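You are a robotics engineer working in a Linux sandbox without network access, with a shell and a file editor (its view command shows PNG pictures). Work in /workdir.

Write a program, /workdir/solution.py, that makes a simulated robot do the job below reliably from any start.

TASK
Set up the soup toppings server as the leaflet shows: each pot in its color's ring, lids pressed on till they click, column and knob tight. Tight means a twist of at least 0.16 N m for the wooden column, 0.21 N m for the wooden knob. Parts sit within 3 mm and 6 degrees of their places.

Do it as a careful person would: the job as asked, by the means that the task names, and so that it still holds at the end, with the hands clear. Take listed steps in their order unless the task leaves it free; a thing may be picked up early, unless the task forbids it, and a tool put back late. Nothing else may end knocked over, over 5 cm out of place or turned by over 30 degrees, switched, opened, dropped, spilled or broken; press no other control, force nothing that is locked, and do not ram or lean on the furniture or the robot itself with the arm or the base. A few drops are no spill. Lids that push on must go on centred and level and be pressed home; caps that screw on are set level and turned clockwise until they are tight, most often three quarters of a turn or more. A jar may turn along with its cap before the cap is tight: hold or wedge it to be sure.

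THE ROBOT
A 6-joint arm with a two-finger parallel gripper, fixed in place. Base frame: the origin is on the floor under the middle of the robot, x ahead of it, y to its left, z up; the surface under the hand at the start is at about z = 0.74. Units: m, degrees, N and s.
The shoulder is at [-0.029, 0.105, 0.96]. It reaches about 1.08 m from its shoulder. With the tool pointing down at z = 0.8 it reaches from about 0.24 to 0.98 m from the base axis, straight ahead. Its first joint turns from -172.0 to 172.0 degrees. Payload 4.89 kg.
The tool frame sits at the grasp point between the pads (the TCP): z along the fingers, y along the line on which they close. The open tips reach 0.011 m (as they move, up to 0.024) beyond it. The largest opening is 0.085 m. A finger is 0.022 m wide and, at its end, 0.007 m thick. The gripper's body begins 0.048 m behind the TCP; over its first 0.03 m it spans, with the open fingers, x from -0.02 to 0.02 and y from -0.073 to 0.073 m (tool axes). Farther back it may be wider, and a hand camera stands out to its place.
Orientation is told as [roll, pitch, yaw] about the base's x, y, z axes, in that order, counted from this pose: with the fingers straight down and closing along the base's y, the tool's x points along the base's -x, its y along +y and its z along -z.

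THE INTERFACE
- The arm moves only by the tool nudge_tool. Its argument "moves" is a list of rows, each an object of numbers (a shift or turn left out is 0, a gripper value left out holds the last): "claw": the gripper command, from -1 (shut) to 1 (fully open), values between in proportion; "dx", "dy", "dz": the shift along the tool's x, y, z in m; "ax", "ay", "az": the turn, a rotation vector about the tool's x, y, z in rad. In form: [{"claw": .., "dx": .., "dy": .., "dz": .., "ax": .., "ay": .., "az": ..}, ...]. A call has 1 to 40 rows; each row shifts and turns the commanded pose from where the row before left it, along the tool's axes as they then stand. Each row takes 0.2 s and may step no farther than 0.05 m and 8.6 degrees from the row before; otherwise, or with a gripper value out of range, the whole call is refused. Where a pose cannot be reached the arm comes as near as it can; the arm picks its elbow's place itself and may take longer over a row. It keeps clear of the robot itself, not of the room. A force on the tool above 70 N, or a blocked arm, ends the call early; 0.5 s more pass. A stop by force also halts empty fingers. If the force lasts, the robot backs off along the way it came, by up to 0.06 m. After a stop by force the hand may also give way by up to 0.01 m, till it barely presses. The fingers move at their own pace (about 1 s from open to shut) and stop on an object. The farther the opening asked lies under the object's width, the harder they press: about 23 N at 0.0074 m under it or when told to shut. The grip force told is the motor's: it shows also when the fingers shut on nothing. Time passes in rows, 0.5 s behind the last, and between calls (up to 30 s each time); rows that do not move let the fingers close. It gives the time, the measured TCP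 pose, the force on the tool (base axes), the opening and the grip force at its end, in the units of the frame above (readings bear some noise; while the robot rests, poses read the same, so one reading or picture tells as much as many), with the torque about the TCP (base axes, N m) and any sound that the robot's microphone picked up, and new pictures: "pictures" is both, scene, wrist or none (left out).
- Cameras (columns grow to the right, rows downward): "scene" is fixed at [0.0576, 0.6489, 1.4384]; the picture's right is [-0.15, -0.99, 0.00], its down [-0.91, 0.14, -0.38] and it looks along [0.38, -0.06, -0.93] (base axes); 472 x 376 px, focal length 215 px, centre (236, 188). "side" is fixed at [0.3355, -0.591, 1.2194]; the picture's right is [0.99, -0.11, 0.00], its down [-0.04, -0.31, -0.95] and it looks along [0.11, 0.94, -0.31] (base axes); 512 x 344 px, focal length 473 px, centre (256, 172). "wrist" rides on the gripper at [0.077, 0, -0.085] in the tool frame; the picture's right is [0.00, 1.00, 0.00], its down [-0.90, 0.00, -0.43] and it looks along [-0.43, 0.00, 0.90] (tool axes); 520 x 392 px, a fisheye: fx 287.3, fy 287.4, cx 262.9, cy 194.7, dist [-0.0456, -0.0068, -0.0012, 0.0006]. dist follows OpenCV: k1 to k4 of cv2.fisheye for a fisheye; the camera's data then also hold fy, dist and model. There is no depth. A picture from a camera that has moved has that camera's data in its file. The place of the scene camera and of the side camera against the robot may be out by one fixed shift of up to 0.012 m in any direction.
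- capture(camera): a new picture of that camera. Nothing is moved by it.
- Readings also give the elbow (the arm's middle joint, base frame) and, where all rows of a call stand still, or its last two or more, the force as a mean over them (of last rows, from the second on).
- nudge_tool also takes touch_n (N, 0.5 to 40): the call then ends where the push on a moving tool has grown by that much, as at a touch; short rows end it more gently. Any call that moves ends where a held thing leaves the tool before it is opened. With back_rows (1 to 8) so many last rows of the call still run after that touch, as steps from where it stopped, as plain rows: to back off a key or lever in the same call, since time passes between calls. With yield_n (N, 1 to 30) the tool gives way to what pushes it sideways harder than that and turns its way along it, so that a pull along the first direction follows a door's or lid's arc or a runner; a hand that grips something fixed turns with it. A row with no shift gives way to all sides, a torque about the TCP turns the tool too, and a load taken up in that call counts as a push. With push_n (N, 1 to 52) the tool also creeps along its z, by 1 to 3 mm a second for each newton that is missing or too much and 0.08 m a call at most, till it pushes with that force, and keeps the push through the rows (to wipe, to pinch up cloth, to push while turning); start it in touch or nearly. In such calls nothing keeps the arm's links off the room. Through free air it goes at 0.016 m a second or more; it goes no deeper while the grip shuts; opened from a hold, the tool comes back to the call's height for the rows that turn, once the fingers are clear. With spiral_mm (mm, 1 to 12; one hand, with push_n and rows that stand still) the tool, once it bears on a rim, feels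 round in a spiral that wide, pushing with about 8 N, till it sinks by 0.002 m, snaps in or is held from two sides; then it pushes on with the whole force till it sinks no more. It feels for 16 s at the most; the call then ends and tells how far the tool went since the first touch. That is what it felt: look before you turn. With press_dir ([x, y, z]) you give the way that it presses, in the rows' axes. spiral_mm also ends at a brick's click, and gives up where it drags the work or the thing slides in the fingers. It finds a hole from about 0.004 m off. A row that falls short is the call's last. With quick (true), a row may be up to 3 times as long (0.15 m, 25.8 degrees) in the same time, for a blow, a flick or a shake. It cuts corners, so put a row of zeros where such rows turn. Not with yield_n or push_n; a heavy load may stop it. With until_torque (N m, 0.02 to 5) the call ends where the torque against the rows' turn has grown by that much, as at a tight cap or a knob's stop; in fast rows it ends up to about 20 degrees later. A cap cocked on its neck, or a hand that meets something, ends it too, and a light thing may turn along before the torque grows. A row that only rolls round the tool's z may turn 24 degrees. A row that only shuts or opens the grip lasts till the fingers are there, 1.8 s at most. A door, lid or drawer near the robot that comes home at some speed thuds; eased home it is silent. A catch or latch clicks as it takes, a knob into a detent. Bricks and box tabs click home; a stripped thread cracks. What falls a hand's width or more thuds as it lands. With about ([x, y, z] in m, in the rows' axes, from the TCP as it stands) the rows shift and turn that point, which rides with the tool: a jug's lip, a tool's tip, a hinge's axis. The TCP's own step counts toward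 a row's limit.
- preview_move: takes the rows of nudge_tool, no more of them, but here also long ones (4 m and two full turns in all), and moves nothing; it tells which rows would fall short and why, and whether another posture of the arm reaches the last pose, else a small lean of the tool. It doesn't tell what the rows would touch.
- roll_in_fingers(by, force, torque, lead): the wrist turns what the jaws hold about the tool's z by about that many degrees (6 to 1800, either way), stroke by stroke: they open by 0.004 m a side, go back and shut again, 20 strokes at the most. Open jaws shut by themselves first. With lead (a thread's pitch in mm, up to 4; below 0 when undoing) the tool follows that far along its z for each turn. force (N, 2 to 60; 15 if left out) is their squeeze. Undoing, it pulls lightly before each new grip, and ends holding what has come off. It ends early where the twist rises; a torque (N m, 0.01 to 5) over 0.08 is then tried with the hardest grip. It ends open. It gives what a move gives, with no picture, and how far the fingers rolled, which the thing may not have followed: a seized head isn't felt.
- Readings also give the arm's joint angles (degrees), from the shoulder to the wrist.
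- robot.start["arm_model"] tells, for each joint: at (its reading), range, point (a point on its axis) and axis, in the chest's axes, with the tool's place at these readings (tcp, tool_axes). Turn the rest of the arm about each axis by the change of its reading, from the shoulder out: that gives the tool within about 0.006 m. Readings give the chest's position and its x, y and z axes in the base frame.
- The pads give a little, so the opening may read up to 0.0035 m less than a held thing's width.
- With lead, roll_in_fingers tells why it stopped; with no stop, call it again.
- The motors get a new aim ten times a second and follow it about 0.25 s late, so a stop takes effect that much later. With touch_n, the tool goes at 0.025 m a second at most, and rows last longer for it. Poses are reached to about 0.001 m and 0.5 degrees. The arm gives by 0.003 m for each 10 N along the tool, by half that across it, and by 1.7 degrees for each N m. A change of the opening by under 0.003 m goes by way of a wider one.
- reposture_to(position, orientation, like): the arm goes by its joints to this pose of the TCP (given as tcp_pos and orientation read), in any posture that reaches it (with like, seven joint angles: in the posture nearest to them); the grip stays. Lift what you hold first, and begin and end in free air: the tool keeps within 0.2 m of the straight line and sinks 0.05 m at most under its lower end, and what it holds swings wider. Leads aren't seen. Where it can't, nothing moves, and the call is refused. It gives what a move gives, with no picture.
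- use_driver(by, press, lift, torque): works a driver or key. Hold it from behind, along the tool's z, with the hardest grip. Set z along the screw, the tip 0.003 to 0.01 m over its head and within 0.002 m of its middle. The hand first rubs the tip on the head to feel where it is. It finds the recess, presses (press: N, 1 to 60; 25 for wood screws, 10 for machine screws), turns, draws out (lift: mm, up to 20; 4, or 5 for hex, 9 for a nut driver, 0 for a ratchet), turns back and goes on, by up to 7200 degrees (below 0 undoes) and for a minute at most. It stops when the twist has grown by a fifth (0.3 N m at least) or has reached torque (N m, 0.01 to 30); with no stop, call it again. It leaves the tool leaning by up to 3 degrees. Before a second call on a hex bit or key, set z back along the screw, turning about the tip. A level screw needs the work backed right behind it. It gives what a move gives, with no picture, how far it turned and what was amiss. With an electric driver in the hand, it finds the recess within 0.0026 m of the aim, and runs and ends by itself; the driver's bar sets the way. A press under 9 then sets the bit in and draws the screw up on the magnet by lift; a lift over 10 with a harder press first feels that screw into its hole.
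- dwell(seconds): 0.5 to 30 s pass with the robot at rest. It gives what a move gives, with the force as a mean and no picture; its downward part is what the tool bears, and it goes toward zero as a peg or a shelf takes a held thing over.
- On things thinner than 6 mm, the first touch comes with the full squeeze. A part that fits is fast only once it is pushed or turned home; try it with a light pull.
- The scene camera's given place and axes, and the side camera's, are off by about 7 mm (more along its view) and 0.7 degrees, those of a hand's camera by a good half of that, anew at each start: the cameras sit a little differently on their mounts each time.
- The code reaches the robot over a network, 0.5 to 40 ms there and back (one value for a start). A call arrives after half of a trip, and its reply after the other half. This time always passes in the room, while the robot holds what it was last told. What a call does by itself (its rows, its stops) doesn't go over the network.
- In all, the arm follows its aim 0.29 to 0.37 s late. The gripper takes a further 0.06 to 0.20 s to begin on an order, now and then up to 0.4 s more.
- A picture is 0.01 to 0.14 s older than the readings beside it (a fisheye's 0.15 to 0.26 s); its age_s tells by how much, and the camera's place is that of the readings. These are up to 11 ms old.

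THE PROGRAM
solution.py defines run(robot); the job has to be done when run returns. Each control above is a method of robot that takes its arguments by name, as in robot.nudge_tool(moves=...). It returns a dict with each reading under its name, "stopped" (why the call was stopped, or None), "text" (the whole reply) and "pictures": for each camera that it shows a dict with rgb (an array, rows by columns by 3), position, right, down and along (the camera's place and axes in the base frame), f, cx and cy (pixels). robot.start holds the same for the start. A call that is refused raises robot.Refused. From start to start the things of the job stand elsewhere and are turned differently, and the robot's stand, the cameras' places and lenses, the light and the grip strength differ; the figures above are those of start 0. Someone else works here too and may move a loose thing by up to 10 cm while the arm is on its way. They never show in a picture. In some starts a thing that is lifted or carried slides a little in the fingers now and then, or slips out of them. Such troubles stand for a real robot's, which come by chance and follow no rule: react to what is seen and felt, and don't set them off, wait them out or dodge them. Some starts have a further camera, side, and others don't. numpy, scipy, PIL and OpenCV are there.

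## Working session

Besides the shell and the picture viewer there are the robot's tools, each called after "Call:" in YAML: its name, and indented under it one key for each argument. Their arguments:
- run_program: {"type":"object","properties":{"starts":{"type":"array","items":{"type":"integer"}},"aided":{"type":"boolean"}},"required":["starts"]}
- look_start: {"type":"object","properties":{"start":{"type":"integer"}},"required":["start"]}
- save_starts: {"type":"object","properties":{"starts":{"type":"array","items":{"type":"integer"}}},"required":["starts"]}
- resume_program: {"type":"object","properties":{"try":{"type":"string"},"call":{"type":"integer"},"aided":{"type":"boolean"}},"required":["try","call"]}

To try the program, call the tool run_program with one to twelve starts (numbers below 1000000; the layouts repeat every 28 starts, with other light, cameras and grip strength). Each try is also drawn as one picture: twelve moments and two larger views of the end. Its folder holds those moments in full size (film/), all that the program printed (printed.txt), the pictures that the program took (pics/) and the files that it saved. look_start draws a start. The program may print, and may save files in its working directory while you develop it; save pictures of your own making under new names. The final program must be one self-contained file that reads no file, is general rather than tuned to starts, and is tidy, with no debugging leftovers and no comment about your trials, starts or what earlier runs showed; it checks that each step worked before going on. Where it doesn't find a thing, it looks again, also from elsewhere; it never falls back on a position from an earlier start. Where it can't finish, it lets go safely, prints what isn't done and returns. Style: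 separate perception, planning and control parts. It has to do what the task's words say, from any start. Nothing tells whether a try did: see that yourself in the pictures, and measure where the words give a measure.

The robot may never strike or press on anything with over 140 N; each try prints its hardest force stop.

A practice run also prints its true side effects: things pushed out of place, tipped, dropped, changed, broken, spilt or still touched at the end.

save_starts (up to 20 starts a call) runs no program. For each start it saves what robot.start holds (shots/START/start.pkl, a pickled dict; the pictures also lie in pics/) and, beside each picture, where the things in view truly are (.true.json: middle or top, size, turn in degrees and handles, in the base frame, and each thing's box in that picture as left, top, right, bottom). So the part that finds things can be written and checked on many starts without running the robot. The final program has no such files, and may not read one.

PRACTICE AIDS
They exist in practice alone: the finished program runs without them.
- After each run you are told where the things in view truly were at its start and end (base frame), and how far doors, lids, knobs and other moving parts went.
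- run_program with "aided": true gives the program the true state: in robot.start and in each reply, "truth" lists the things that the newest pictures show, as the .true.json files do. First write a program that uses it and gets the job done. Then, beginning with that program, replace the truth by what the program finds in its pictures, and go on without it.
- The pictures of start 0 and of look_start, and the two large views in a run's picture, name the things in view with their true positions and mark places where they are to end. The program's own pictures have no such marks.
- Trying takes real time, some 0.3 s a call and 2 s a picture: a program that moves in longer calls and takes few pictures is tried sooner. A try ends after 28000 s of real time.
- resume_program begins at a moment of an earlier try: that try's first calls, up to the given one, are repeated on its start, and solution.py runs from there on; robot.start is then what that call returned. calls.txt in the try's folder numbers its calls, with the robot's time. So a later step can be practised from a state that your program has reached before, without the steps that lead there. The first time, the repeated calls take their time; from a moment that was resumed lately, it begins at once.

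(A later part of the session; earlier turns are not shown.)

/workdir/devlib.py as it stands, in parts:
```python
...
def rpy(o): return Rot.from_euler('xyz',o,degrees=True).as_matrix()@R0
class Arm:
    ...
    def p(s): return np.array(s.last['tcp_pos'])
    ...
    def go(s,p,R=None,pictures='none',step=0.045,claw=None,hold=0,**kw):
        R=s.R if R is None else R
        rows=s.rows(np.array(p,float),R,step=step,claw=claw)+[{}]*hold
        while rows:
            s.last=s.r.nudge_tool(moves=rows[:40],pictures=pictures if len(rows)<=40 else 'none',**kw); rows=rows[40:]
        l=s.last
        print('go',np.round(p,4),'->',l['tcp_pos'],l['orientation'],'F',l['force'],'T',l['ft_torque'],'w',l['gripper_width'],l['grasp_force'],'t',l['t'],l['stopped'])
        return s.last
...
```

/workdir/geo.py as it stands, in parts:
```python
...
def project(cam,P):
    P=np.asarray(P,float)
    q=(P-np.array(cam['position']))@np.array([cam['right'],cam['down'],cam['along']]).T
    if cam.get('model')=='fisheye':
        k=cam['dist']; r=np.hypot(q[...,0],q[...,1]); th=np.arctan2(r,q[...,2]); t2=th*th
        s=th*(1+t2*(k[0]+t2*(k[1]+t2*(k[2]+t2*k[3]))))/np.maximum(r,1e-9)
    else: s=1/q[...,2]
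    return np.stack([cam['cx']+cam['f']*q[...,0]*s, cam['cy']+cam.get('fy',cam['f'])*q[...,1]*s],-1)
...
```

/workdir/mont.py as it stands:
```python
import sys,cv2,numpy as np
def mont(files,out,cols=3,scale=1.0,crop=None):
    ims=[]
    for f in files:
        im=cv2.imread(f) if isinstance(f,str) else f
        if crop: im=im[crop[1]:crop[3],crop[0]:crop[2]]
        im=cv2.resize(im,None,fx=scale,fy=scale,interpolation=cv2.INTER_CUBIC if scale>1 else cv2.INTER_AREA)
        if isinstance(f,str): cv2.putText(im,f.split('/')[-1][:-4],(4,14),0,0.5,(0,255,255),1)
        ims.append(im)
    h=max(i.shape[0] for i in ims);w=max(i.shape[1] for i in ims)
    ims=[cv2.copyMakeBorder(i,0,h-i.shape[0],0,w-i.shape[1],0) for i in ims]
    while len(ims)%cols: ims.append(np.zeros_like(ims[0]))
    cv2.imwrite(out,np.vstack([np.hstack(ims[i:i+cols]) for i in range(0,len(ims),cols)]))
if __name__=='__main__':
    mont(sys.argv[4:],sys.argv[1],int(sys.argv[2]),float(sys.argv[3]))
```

View /workdir/v/a.png

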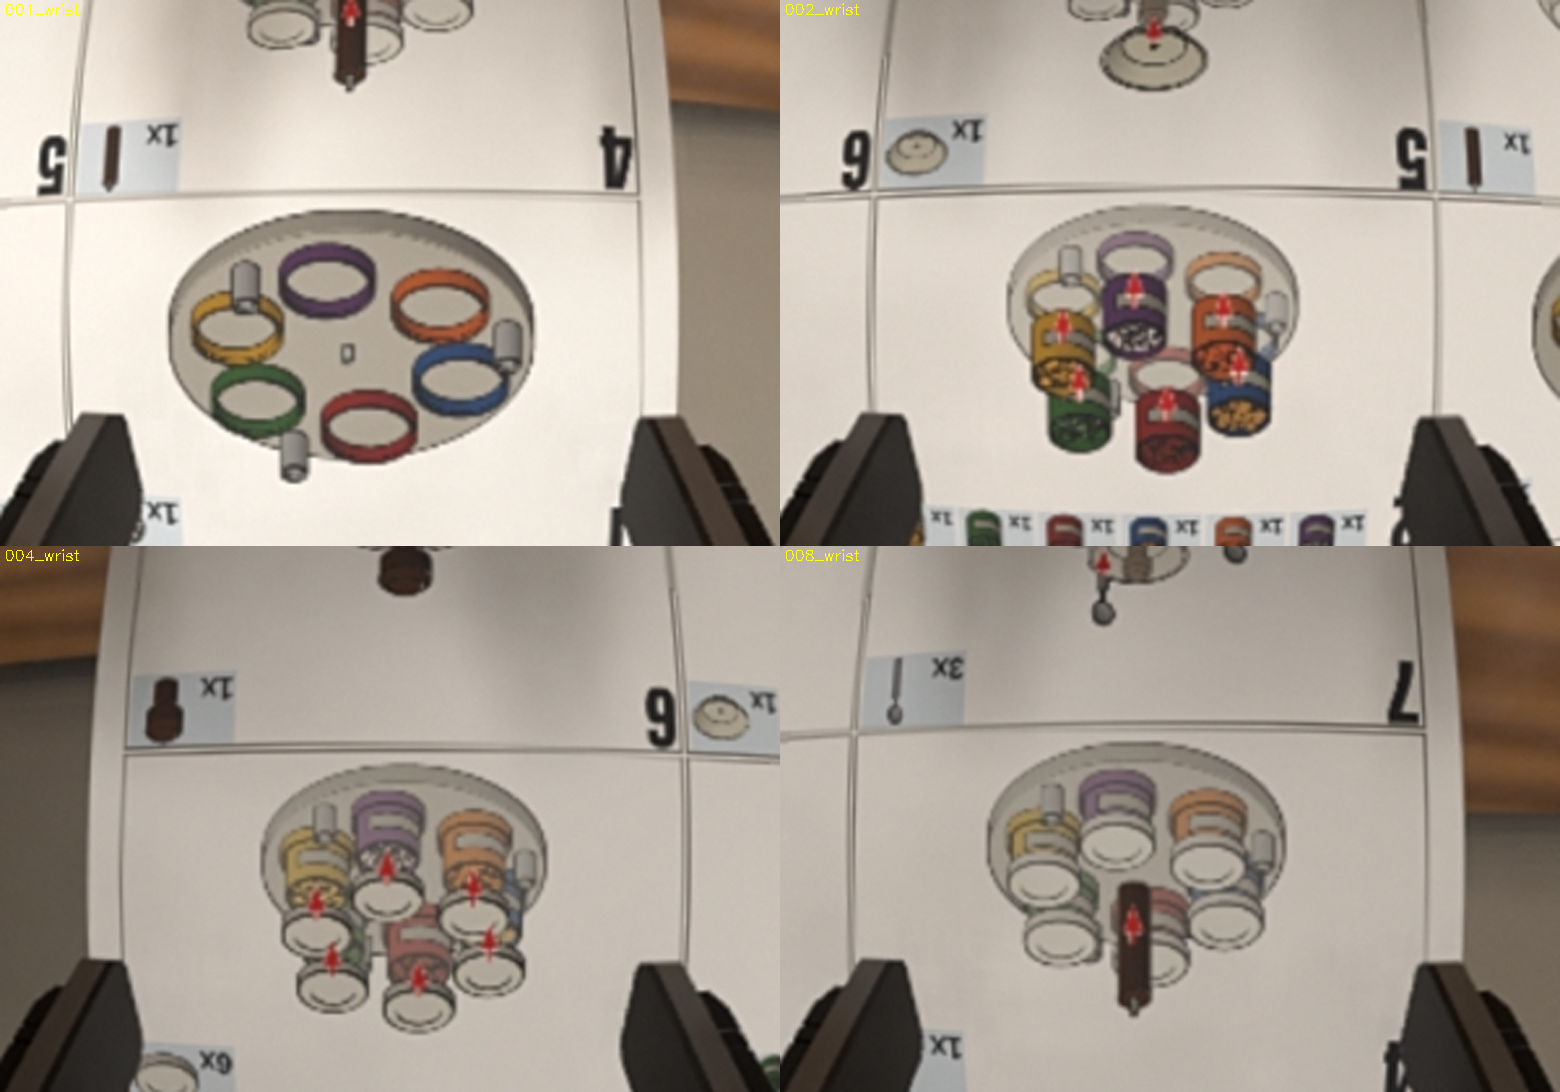

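View /workdir/v/b.png

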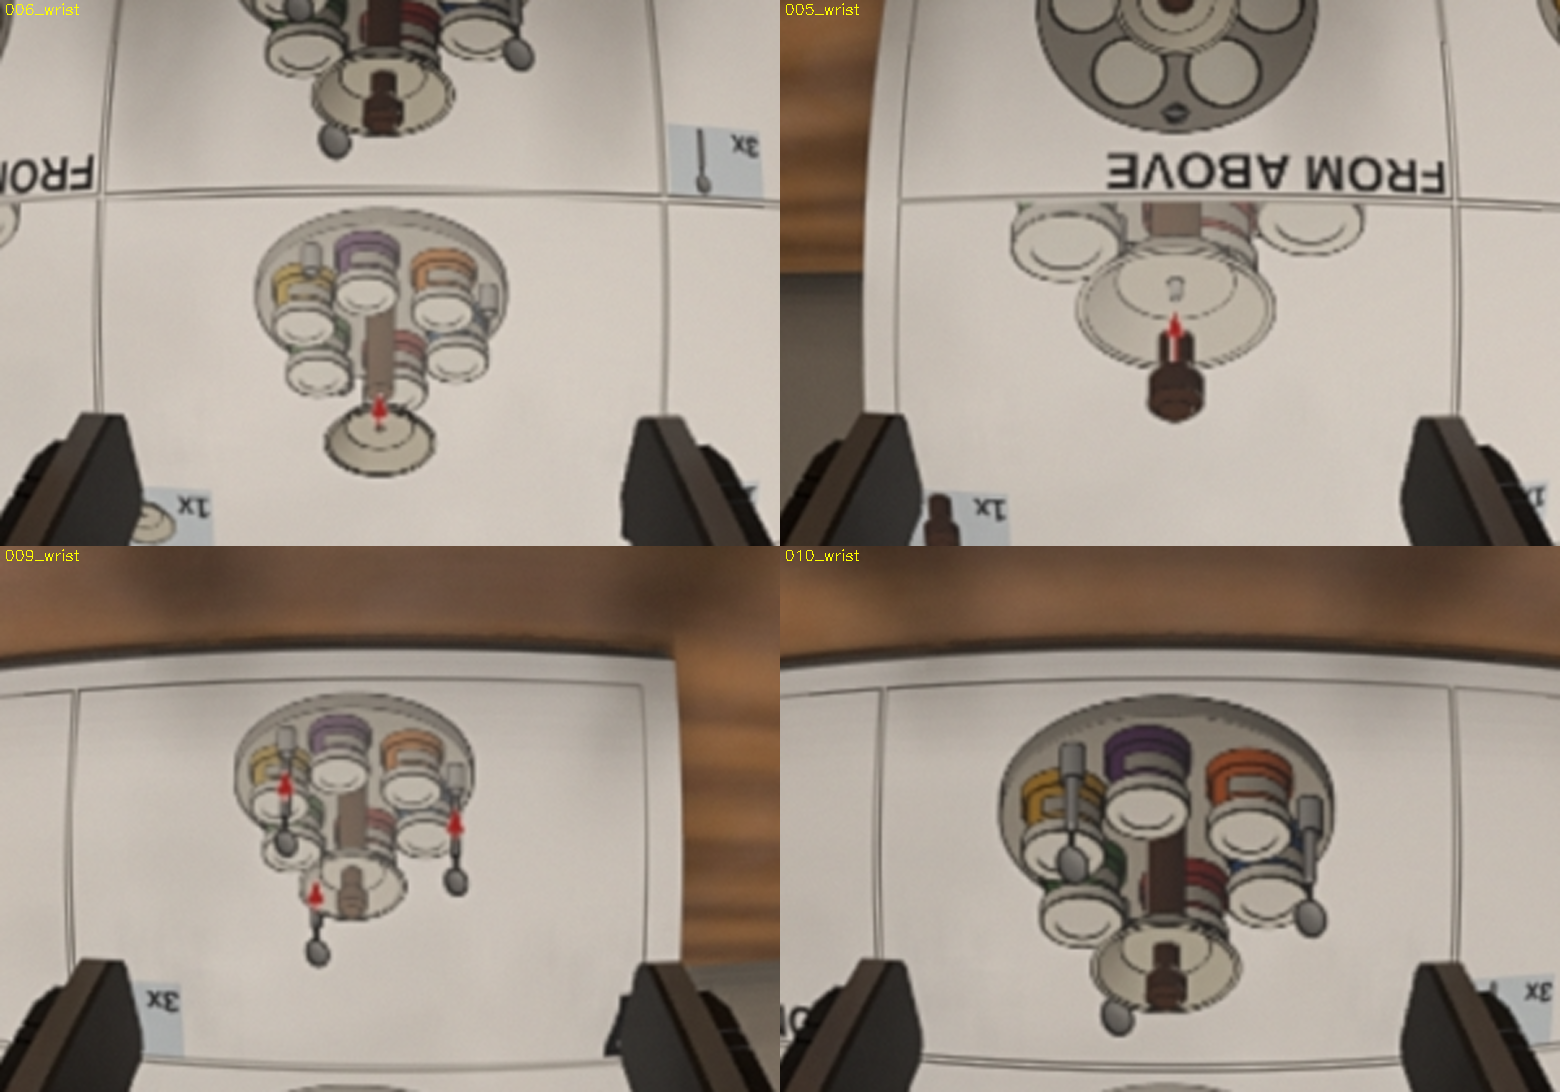

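View /workdir/v/c.png

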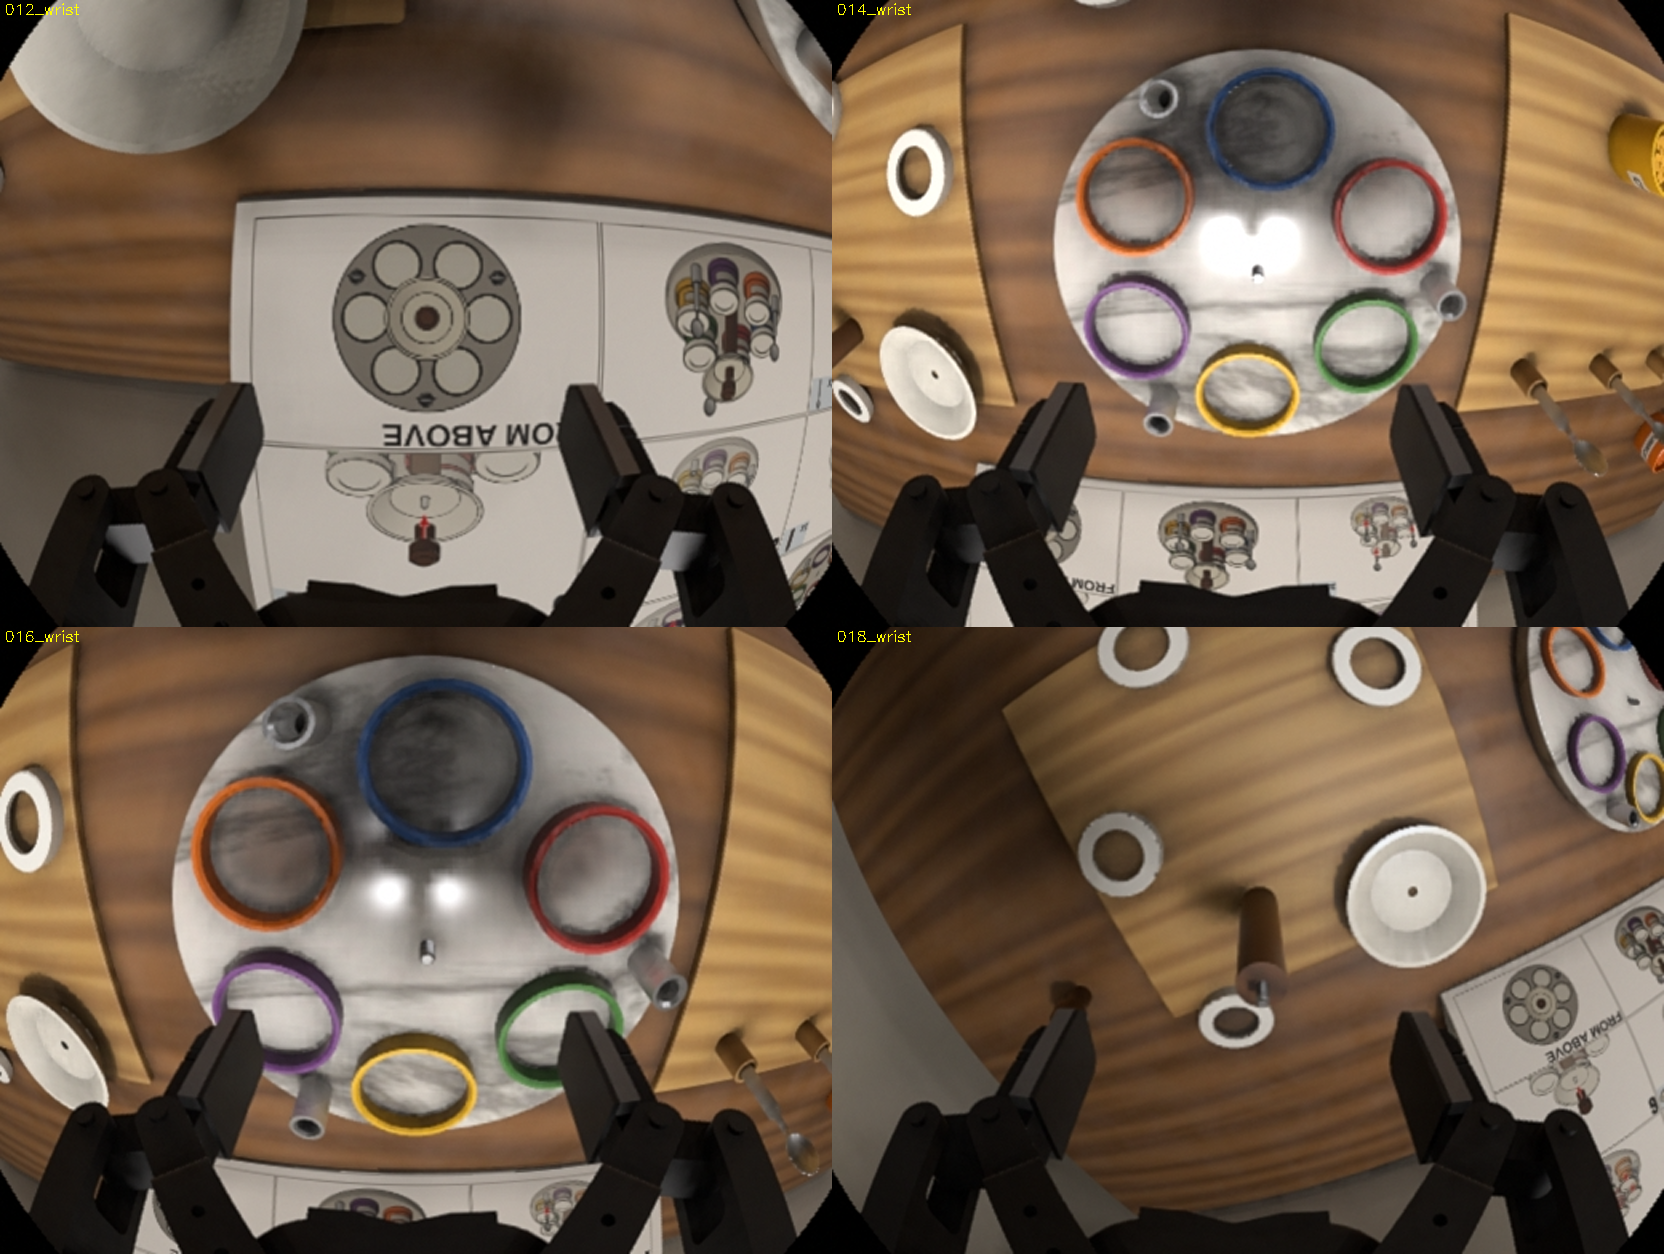

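```bash
cd /workdir; python3 -c "
from mont import *
from geo import *
import glob,json
f=sorted(glob.glob('runs/004_start0/pics/*wrist.png'))
mont(f[13:16],'v/a.png',2,1.6)
TL,TR,BL=np.array([0.5296,0.918,1.006]),np.array([0.8235,0.616,1.007]),np.array([0.4255,0.812,0.74])
def rect(n,u0,v0):
    c=json.load(open(f'runs/004_start0/pics/{n}_wrist.json'));im=cv2.imread(f'runs/004_start0/pics/{n}_wrist.png')
    u,v=np.meshgrid(np.linspace(u0-.14,u0+.14,800),np.linspace(v0-.17,v0+.17,700))
    P=TL+u[...,None]*(TR-TL)+v[...,None]*(BL-TL)
    q=project(c,P).astype(np.float32)
    return cv2.remap(im,q[...,0],q[...,1],cv2.INTER_LANCZOS4)
mont([rect('002',.5,.3),rect('004',.83,.3),rect('010',.5,.85),rect('012',.83,.85)],'v/b.png',2,1)
"
```

```text
(no output)
```

View /workdir/v/a.png

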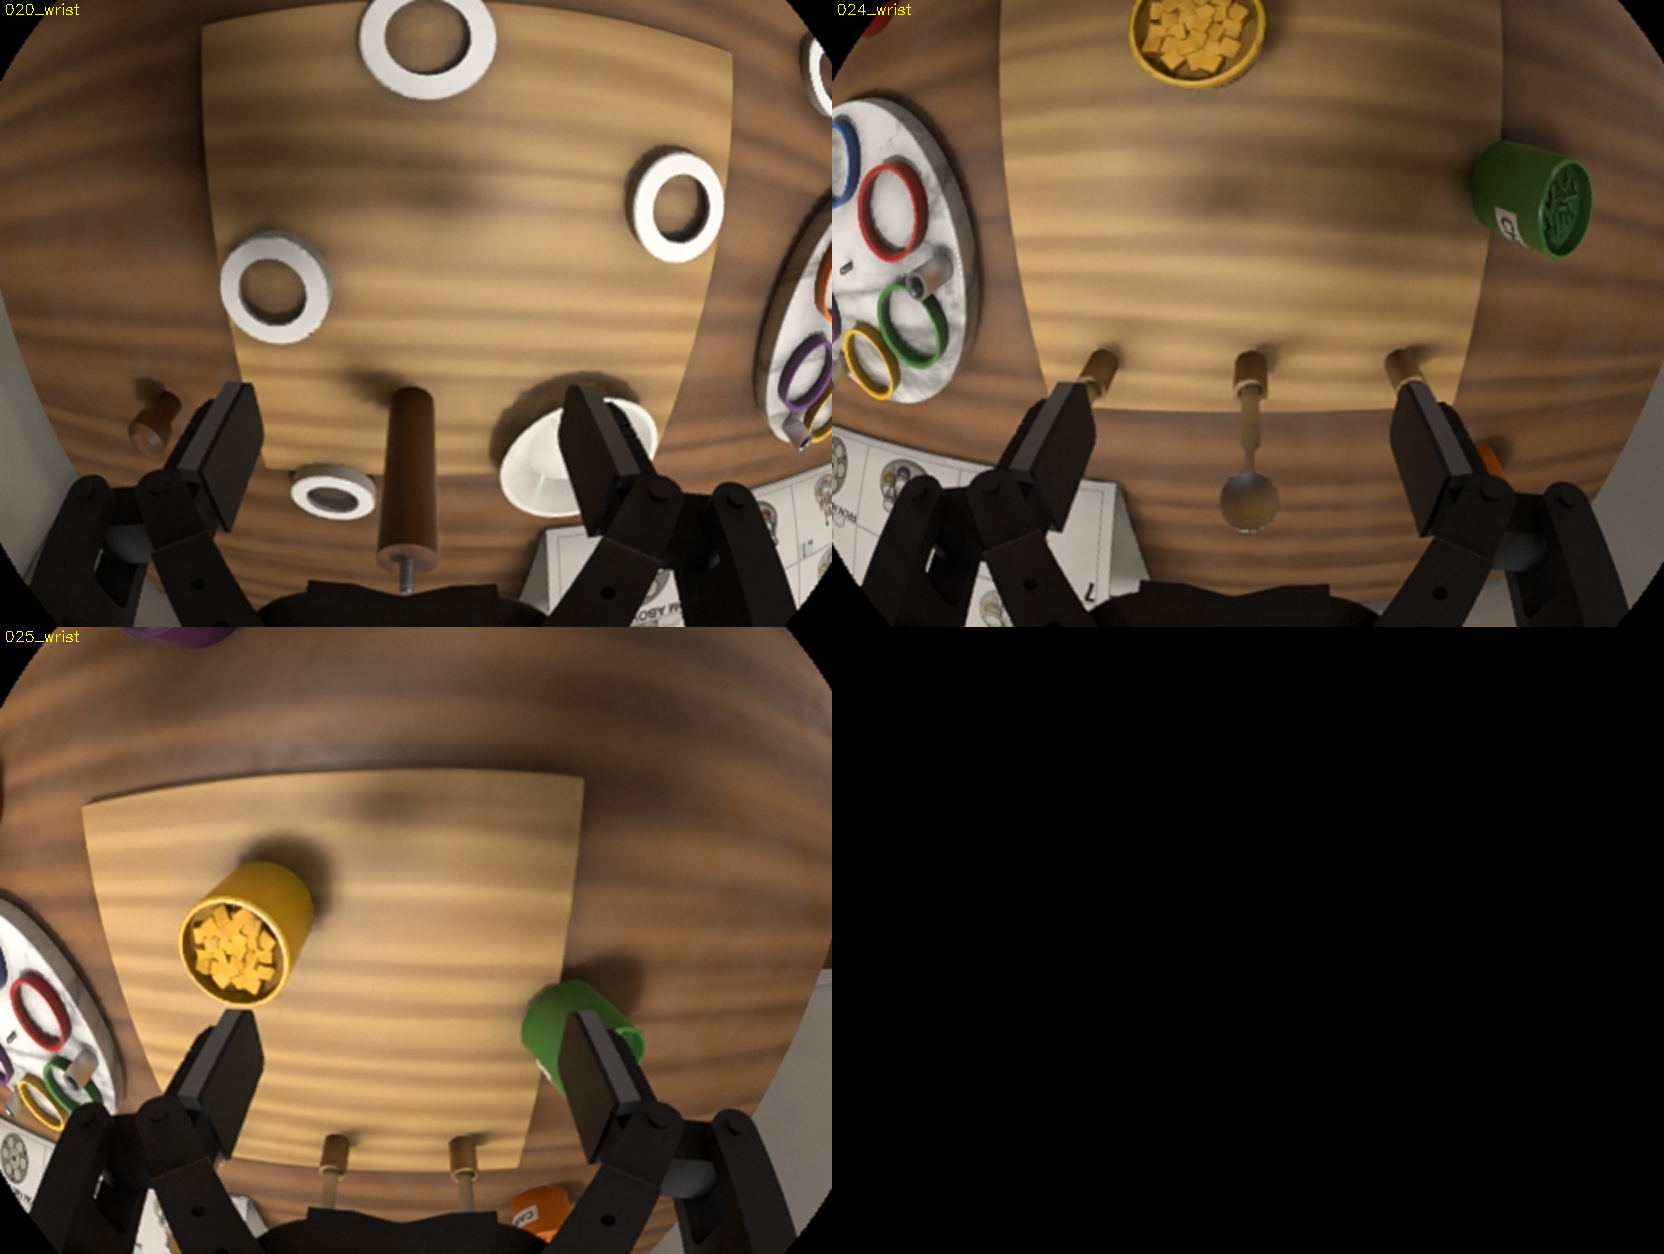

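View /workdir/v/b.png

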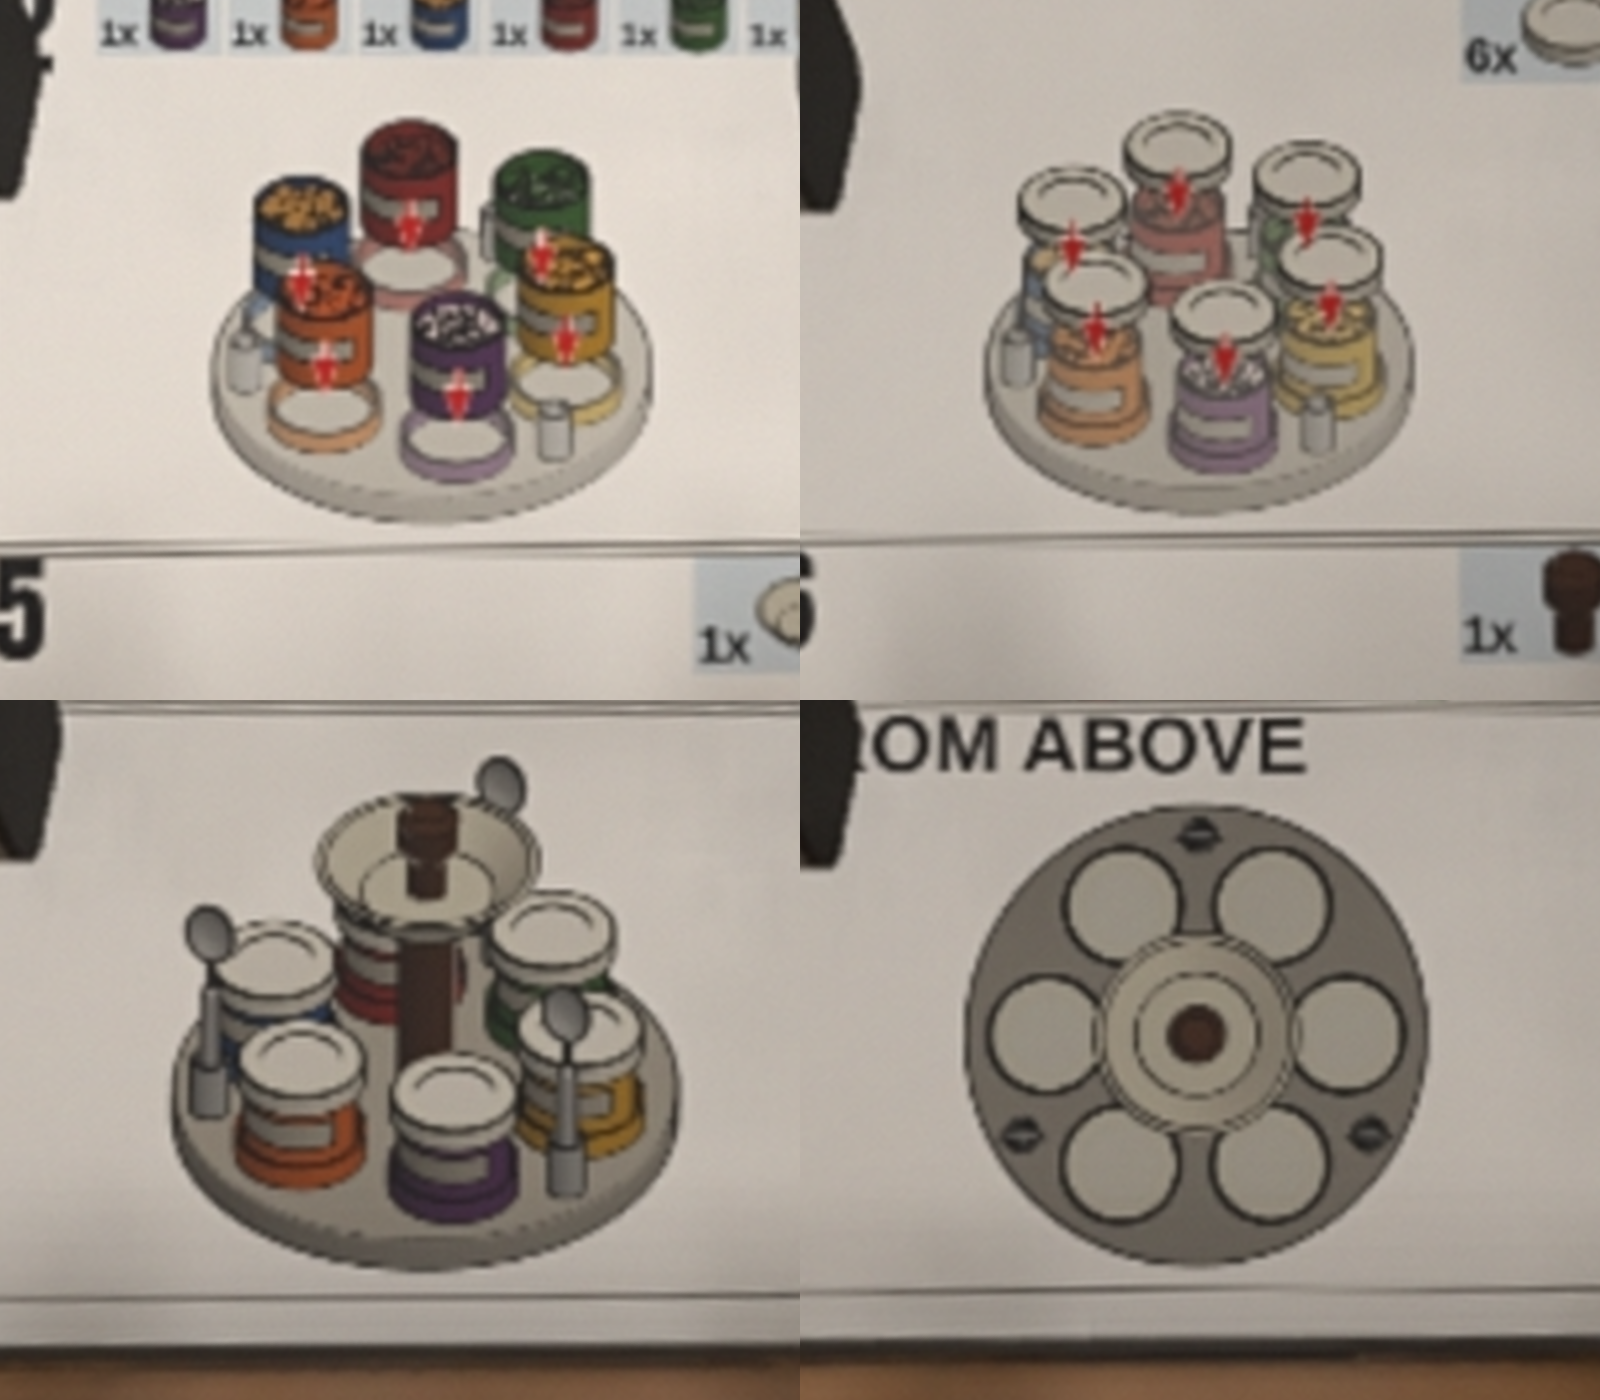

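```bash
cd /workdir
cat devlib.py > solution.py; cat >> solution.py <<'E'
def run(robot):
    a=Arm(robot)
    log=[]
    def view(P,dist,yaw,tilt=0,roll=0,name=''):
        R=rpy([0,0,yaw])@Rot.from_euler('yx',[tilt,roll],degrees=True).as_matrix()
        al=R@np.array([-0.30,0,0.954])
        c=np.array(P)-al*dist
        a.go(c-R@np.array([0.077,0,-0.085]),R,hold=3,pictures='wrist')
        log.append((name,a.last))
    S=[0.419,0.557,0.76]
    print(robot.preview_move(moves=[{'dz':0.01}])['text'])
    for yaw,t,r,d in [(45,0,0,.26),(0,0,0,.24),(-45,15,0,.24),(-90,10,0,.26),(-20,-15,0,.24),(45,17,0,.22),(45,-25,0,.24),(90,0,15,.24),(135,10,0,.24),(180,15,0,.24),(100,15,-20,.22),(45,17,0,.17)]:
        view(S,d,yaw,t,r,'server')
    a.go([0.42,0.55,0.95],rpy([0,0,45]))
    for P,name,d in [([0.352,0.376,0.75],'lid',.14),([0.272,0.447,0.78],'pot',.14),([0.652,0.441,0.76],'dish',.17),([0.697,0.345,0.83],'column',.19),([0.822,0.238,0.77],'knob',.15),([0.279,0.803,0.83],'spoon',.18)]:
        for yaw,t in [(45,15),(45,-25),(-30,-10) if name!='spoon' else (120,-10)]:
            a.go([a.p[0],a.p[1],0.93])
            R=rpy([0,0,yaw])@Rot.from_euler('y',t,degrees=True).as_matrix()
            q=np.array(P)-R@np.array([-0.30,0,0.954])*d-R@np.array([0.077,0,-0.085])
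            a.go([q[0],q[1],0.93],R)
            view(P,d,yaw,t,0,name)
    a.go([a.p[0],a.p[1],0.95])
    a.go([0.42,0.55,0.95],rpy([0,0,45]),hold=3)
    print('steps')
    for ax in ['dx','dy','dz']:
        for st in [0.0005,0.0005,0.001,0.002,-0.0005,-0.0005,-0.001,-0.002,0.01,-0.01]:
            p0=a.p;R=a.R
            a.last=robot.nudge_tool(moves=[{ax:st}])
            p1=a.p
            a.last=robot.dwell(seconds=1.0)
            print(ax,st*1000,np.round(R.T@(p1-p0)*1000,1),np.round(R.T@(a.p-p0)*1000,1),a.last['orientation'])
    for c in [0.8,0.6,0.4,0.2,0,-0.2,-0.4,-0.6,-0.8,-0.9,-1]:
        a.last=robot.nudge_tool(moves=[{'claw':c}],pictures='both');print(c,a.last['gripper_width'],a.last['grasp_force'],a.last['t']);log.append(('claw',a.last))
    pickle.dump(log,open('log.pkl','wb'))
E
```

```text
(no output)
```

Call:
run_program:
  starts: [0]

```text
start 0: the program ran to its end; ended at 216 s after 141 calls; force stops 0; side effects: none; picture: runs/005_start0/film.png
truly, at the start (base frame, m): marble server middle [0.419, 0.557, 0.765], turned 41.0 degrees; cheese pot middle [0.172, 0.669, 0.772], turned 142.0 degrees; chives pot middle [0.105, 0.827, 0.77], turned 116.0 degrees; bacon pot middle [0.272, 0.447, 0.764], turned 160.0 degrees; croutons pot middle [0.012, 0.594, 0.764], turned 95.0 degrees; carrot pot middle [0.237, 0.988, 0.764], turned 36.0 degrees; onion pot middle [0.079, 0.538, 0.764], turned -89.0 degrees; topping spoon middle [0.219, 0.863, 0.806], turned -45.0 degrees; topping spoon middle [0.279, 0.803, 0.806], turned -45.0 degrees; topping spoon middle [0.339, 0.743, 0.806], turned -45.0 degrees; cracker dish middle [0.652, 0.441, 0.759], turned 150.0 degrees; pot lid middle [0.378, 0.265, 0.746], turned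 154.0 degrees; pot lid middle [0.352, 0.376, 0.746], turned -63.0 degrees; pot lid middle [0.561, 0.219, 0.754], turned -119.0 degrees; pot lid middle [0.522, 0.356, 0.754], turned 50.0 degrees; pot lid middle [0.792, 0.363, 0.751], turned 43.0 degrees
truly, at the end (base frame, m): marble server middle [0.419, 0.557, 0.765], turned 41.0 degrees; cheese pot middle [0.172, 0.669, 0.772], turned 142.0 degrees; chives pot middle [0.105, 0.827, 0.77], turned 116.0 degrees; bacon pot middle [0.193, 0.43, 0.764], turned 160.0 degrees; croutons pot middle [0.012, 0.594, 0.764], turned 95.0 degrees; carrot pot middle [0.237, 0.988, 0.764], turned 36.0 degrees; onion pot middle [0.079, 0.538, 0.764], turned -89.0 degrees; topping spoon middle [0.219, 0.863, 0.806], turned -45.0 degrees; topping spoon middle [0.279, 0.803, 0.806], turned -45.0 degrees; topping spoon middle [0.339, 0.743, 0.806], turned -45.0 degrees; cracker dish middle [0.652, 0.441, 0.759], turned 150.0 degrees; pot lid middle [0.378, 0.265, 0.746], turned 154.0 degrees; pot lid middle [0.352, 0.376, 0.746], turned -63.0 degrees; pot lid middle [0.561, 0.219, 0.754], turned -119.0 degrees; pot lid middle [0.522, 0.356, 0.754], turned 50.0 degrees; pot lid middle [0.792, 0.363, 0.751], turned 43.0 degrees
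 0.1 t 124.5 None
go [0.2752 0.8096 0.93  ] -> [0.2756, 0.8104, 0.9302] [0.4, -10.1, 119.9] F [-0.2, 0.4, 0.5] T [0.02, 0.02, -0.02] w 0.085 0.0 t 127.1 None
go [0.2752 0.8096 0.9194] -> [0.2746, 0.8088, 0.9194] [-0.1, -9.7, 120.0] F [-0.2, 0.0, 0.0] T [0.02, -0.03, -0.01] w 0.085 0.0 t 128.6 None
go [0.2746 0.8088 0.95  ] -> [0.2757, 0.8081, 0.9505] [-0.1, -9.7, 120.0] F [-1.1, 0.4, 0.2] T [-0.05, 0.01, 0.02] w 0.085 0.0 t 129.4 None
go [0.42 0.55 0.95] -> [0.4199, 0.5517, 0.9488] [0.0, 0.1, 45.0] F [-0.3, -0.3, -0.4] T [0.01, 0.02, 0.0] w 0.085 0.0 t 132.7 None
steps
dx 0.5 [0. 0. 0.] [0. 0. 0.] [0.0, 0.1, 45.0]
dx 0.5 [ 0.8 -0.6 -0.1] [ 0.8 -0.5 -0.1] [0.0, 0.1, 45.0]
dx 1.0 [0.5 0.8 0.1] [0.5 0.8 0. ] [0.0, 0.1, 45.0]
dx 2.0 [ 2.6 -0.5 -0.8] [ 2.7 -0.4 -0.8] [0.0, 0.1, 45.0]
dx -0.5 [0. 0. 0.] [0. 0. 0.] [0.0, 0.1, 45.0]
dx -0.5 [-0.4 -0.1  0.9] [-0.4 -0.1  0.9] [0.0, 0.1, 45.0]
dx -1.0 [ 0.2 -0.1 -0.9] [ 0.2 -0.1 -0.8] [0.0, 0.1, 45.0]
dx -2.0 [-2.5  0.6 -0.3] [-2.4  0.7 -0.3] [0.0, 0.1, 45.0]
dx 10.0 [10.  -0.9  0.3] [ 9.8 -0.9  0.4] [0.0, 0.1, 45.0]
dx -10.0 [-10.4  -1.6  -0.2] [-10.2  -1.6  -0.3] [0.0, 0.1, 45.0]
dy 0.5 [-0.   0.   0.1] [-0.   0.   0.1] [0.0, 0.1, 45.0]
dy 0.5 [-0.3  1.6  0.7] [-0.2  1.3  0.6] [0.0, 0.1, 45.0]
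dy 1.0 [0.4 0.6 0.2] [0.4 0.6 0.2] [0.0, 0.1, 45.0]
dy 2.0 [-1.4  3.4 -0.4] [-1.3  3.5 -0.2] [0.0, 0.1, 45.0]
dy -0.5 [0. 0. 0.] [0. 0. 0.] [0.0, 0.1, 45.0]
dy -0.5 [-0.4 -0.6 -0.3] [-0.4 -0.6 -0.2] [0.0, 0.1, 45.0]
dy -1.0 [ 0.4 -1.6  0. ] [ 0.4 -1.6  0.1] [0.0, 0.1, 45.0]
dy -2.0 [ 0.1 -1.3  0.2] [ 0.1 -1.3  0.2] [0.0, 0.1, 45.0]
dy 10.0 [-0.4  9.2 -0.5] [-0.6  9.5 -0.5] [0.0, 0.1, 45.0]
dy -10.0 [  0.2 -11.2  -0.5] [  0.  -11.3  -0.4] [0.0, 0.1, 45.0]
dz 0.5 [-0.   0.1  0.8] [-0.   0.1  0.8] [0.0, 0.1, 45.0]
dz 0.5 [0. 0. 0.] [0. 0. 0.] [0.0, 0.1, 45.0]
dz 1.0 [1.6 0.1 1.1] [1.5 0.1 1.1] [0.0, 0.1, 45.0]
dz 2.0 [0.1 0.3 2.8] [0.1 0.3 2.8] [0.0, 0.1, 45.0]
dz -0.5 [0. 0. 0.] [0. 0. 0.] [0.0, 0.1, 45.0]
dz -0.5 [-0.9  0.5 -1.1] [-1.   0.4 -1.1] [0.0, 0.1, 45.0]
dz -1.0 [ 0.8  0.8 -1.1] [ 0.7  0.7 -1.1] [0.0, 0.1, 45.0]
dz -2.0 [-1.7 -0.1 -2.1] [-1.6 -0.1 -2. ] [0.0, 0.1, 45.0]
dz 10.0 [ 0.5 -0.2 10.3] [ 0.4 -0.1 10.2] [0.0, 0.1, 45.0]
dz -10.0 [ -0.1   0.1 -10.4] [  0.    0.1 -10.3] [0.0, 0.1, 45.0]
0.8 0.0772 0.2 204.3
0.6 0.0681 0.1 205.4
0.4 0.0592 0.0 206.7
0.2 0.0512 0.1 207.7
0 0.042 0.0 208.8
-0.2 0.0339 0.0 209.9
-0.4 0.025 0.1 210.9
-0.6 0.0172 0.1 212.2
-0.8 0.0085 0.1 213.5
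-0.9 0.0033 0.0 214.9
-1 0.0 18.6 216.4
```

```bash
cd /workdir; ls runs/*/ | tail -12; d=$(ls -d runs/* | tail -1); head -20 $d/printed.txt; grep -A45 steps $d/printed.txt
```

```text
pics
printed.txt
solution.py

runs/005_start0/:
calls.txt
film
film.png
log.pkl
pics
printed.txt
solution.py
every row is in reach
go [0.4183 0.5563 0.923 ] -> [0.4197, 0.5553, 0.9279] [0.1, 0.1, 44.8] F [0.2, -0.6, -0.1] T [0.0, 0.0, 0.01] w 0.085 0.1 t 2.7 None
go [0.424 0.557 0.904] -> [0.4224, 0.5587, 0.8998] [-0.2, 0.0, 0.3] F [-0.1, -0.4, -0.5] T [-0.01, -0.01, 0.01] w 0.085 0.1 t 5.2 None
go [0.4488 0.5272 0.8978] -> [0.4495, 0.527, 0.8972] [0.2, 15.2, -45.0] F [-0.6, -0.1, 0.1] T [0.0, 0.0, 0.04] w 0.085 0.1 t 7.6 None
go [0.419  0.5297 0.9207] -> [0.4188, 0.5292, 0.9192] [0.3, 9.8, -89.8] F [0.0, 0.0, -0.3] T [-0.01, 0.01, 0.0] w 0.085 0.1 t 10.1 None
go [0.3885 0.5681 0.9003] -> [0.3877, 0.5691, 0.9014] [-0.2, -14.9, -20.0] F [0.1, 0.2, 0.1] T [0.0, 0.0, 0.02] w 0.085 0.0 t 13.3 None
go [0.4523 0.5903 0.8762] -> [0.452, 0.5884, 0.8761] [0.3, 16.8, 45.0] F [-0.4, -0.4, -0.1] T [-0.03, 0.01, -0.01] w 0.085 0.0 t 16.4 None
go [0.3792 0.5172 0.8926] -> [0.379, 0.5189, 0.8934] [-0.3, -24.9, 45.0] F [0.5, 0.4, -0.7] T [0.03, -0.01, -0.05] w 0.085 0.1 t 18.8 None
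go [0.3817 0.562  0.8991] -> [0.382, 0.5612, 0.8984] [-14.8, -0.3, 90.1] F [-0.1, -0.1, -0.1] T [0.0, 0.01, -0.03] w 0.085 0.0 t 21.5 None
go [0.3978 0.5782 0.9009] -> [0.398, 0.5775, 0.9011] [0.2, 10.1, 134.8] F [-0.5, 0.6, -0.1] T [0.0, 0.02, -0.02] w 0.085 0.0 t 24.0 None
go [0.3769 0.557  0.8978] -> [0.3768, 0.5569, 0.8973] [-0.1, 15.3, -179.9] F [-0.5, 0.1, -0.5] T [-0.04, 0.01, -0.01] w 0.085 0.1 t 26.4 None
go [0.4512 0.6063 0.8707] -> [0.4511, 0.6072, 0.8707] [20.6, 14.0, 105.4] F [-0.1, 0.6, -0.2] T [0.01, 0.02, -0.05] w 0.085 0.0 t 29.9 None
go [0.4525 0.5905 0.8262] -> [0.4539, 0.59, 0.8265] [-0.2, 17.1, 45.0] F [0.1, 0.0, 0.8] T [-0.01, 0.02, 0.07] w 0.085 0.2 t 32.7 None
go [0.42 0.55 0.95] -> [0.4202, 0.5524, 0.9516] [0.1, 0.2, 45.1] F [-0.2, 0.8, 0.1] T [0.01, -0.01, -0.01] w 0.085 0.0 t 34.1 None
go [0.4202 0.5524 0.93  ] -> [0.4195, 0.5522, 0.9309] [0.1, 0.3, 45.1] F [0.6, 0.5, 0.7] T [0.0, 0.03, 0.0] w 0.085 0.1 t 35.0 None
go [0.3848 0.4088 0.93  ] -> [0.3855, 0.4075, 0.9249] [0.3, 14.5, 44.8] F [-0.5, -0.1, 1.6] T [0.05, -0.03, 0.01] w 0.085 0.1 t 36.4 None
go [0.3848 0.4088 0.7878] -> [0.3844, 0.4054, 0.7866] [-0.2, 15.3, 45.2] F [-0.3, 0.5, 0.5] T [0.0, -0.01, 0.0] w 0.085 0.1 t 38.5 None
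go [0.3844 0.4054 0.93  ] -> [0.3807, 0.4068, 0.9353] [-0.2, 15.2, 45.2] F [-0.4, 0.0, -0.2] T [0.01, -0.01, -0.01] w 0.085 0.0 t 39.9 None
go [0.3599 0.3839 0.93  ] -> [0.3617, 0.3848, 0.9285] [0.0, -25.0, 44.9] F [0.0, 0.5, 0.0] T [0.03, 0.0, -0.04] w 0.085 0.1 t 41.8 None
go [0.3599 0.3839 0.8088] -> [0.3591, 0.3824, 0.8073] [0.0, -24.9, 44.9] F [0.0, 0.2, 0.1] T [0.01, 0.02, -0.01] w 0.085 0.0 t 43.6 None
steps
dx 0.5 [0. 0. 0.] [0. 0. 0.] [0.0, 0.1, 45.0]
dx 0.5 [ 0.8 -0.6 -0.1] [ 0.8 -0.5 -0.1] [0.0, 0.1, 45.0]
dx 1.0 [0.5 0.8 0.1] [0.5 0.8 0. ] [0.0, 0.1, 45.0]
dx 2.0 [ 2.6 -0.5 -0.8] [ 2.7 -0.4 -0.8] [0.0, 0.1, 45.0]
dx -0.5 [0. 0. 0.] [0. 0. 0.] [0.0, 0.1, 45.0]
dx -0.5 [-0.4 -0.1  0.9] [-0.4 -0.1  0.9] [0.0, 0.1, 45.0]
dx -1.0 [ 0.2 -0.1 -0.9] [ 0.2 -0.1 -0.8] [0.0, 0.1, 45.0]
dx -2.0 [-2.5  0.6 -0.3] [-2.4  0.7 -0.3] [0.0, 0.1, 45.0]
dx 10.0 [10.  -0.9  0.3] [ 9.8 -0.9  0.4] [0.0, 0.1, 45.0]
dx -10.0 [-10.4  -1.6  -0.2] [-10.2  -1.6  -0.3] [0.0, 0.1, 45.0]
dy 0.5 [-0.   0.   0.1] [-0.   0.   0.1] [0.0, 0.1, 45.0]
dy 0.5 [-0.3  1.6  0.7] [-0.2  1.3  0.6] [0.0, 0.1, 45.0]
dy 1.0 [0.4 0.6 0.2] [0.4 0.6 0.2] [0.0, 0.1, 45.0]
dy 2.0 [-1.4  3.4 -0.4] [-1.3  3.5 -0.2] [0.0, 0.1, 45.0]
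dy -0.5 [0. 0. 0.] [0. 0. 0.] [0.0, 0.1, 45.0]
dy -0.5 [-0.4 -0.6 -0.3] [-0.4 -0.6 -0.2] [0.0, 0.1, 45.0]
dy -1.0 [ 0.4 -1.6  0. ] [ 0.4 -1.6  0.1] [0.0, 0.1, 45.0]
dy -2.0 [ 0.1 -1.3  0.2] [ 0.1 -1.3  0.2] [0.0, 0.1, 45.0]
dy 10.0 [-0.4  9.2 -0.5] [-0.6  9.5 -0.5] [0.0, 0.1, 45.0]
dy -10.0 [  0.2 -11.2  -0.5] [  0.  -11.3  -0.4] [0.0, 0.1, 45.0]
dz 0.5 [-0.   0.1  0.8] [-0.   0.1  0.8] [0.0, 0.1, 45.0]
dz 0.5 [0. 0. 0.] [0. 0. 0.] [0.0, 0.1, 45.0]
dz 1.0 [1.6 0.1 1.1] [1.5 0.1 1.1] [0.0, 0.1, 45.0]
dz 2.0 [0.1 0.3 2.8] [0.1 0.3 2.8] [0.0, 0.1, 45.0]
dz -0.5 [0. 0. 0.] [0. 0. 0.] [0.0, 0.1, 45.0]
dz -0.5 [-0.9  0.5 -1.1] [-1.   0.4 -1.1] [0.0, 0.1, 45.0]
dz -1.0 [ 0.8  0.8 -1.1] [ 0.7  0.7 -1.1] [0.0, 0.1, 45.0]
dz -2.0 [-1.7 -0.1 -2.1] [-1.6 -0.1 -2. ] [0.0, 0.1, 45.0]
dz 10.0 [ 0.5 -0.2 10.3] [ 0.4 -0.1 10.2] [0.0, 0.1, 45.0]
dz -10.0 [ -0.1   0.1 -10.4] [  0.    0.1 -10.3] [0.0, 0.1, 45.0]
0.8 0.0772 0.2 204.3
0.6 0.0681 0.1 205.4
0.4 0.0592 0.0 206.7
0.2 0.0512 0.1 207.7
0 0.042 0.0 208.8
-0.2 0.0339 0.0 209.9
-0.4 0.025 0.1 210.9
-0.6 0.0172 0.1 212.2
-0.8 0.0085 0.1 213.5
-0.9 0.0033 0.0 214.9
-1 0.0 18.6 216.4
```

```bash
cd /workdir; python3 -c "
from mont import *
import pickle
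L=pickle.load(open('runs/005_start0/log.pkl','rb'))
im=lambda i:L[i][1]['pictures']['wrist']['rgb'][:,:,::-1].copy()
mont([im(i) for i in list(range(12,15))+list(range(18,30))],'v/a.png',5,1.25,(130,20,400,320))
mont([im(i) for i in [30,32,34,36,38,40]],'v/b.png',3,1)
"
```

```text
(no output)
```

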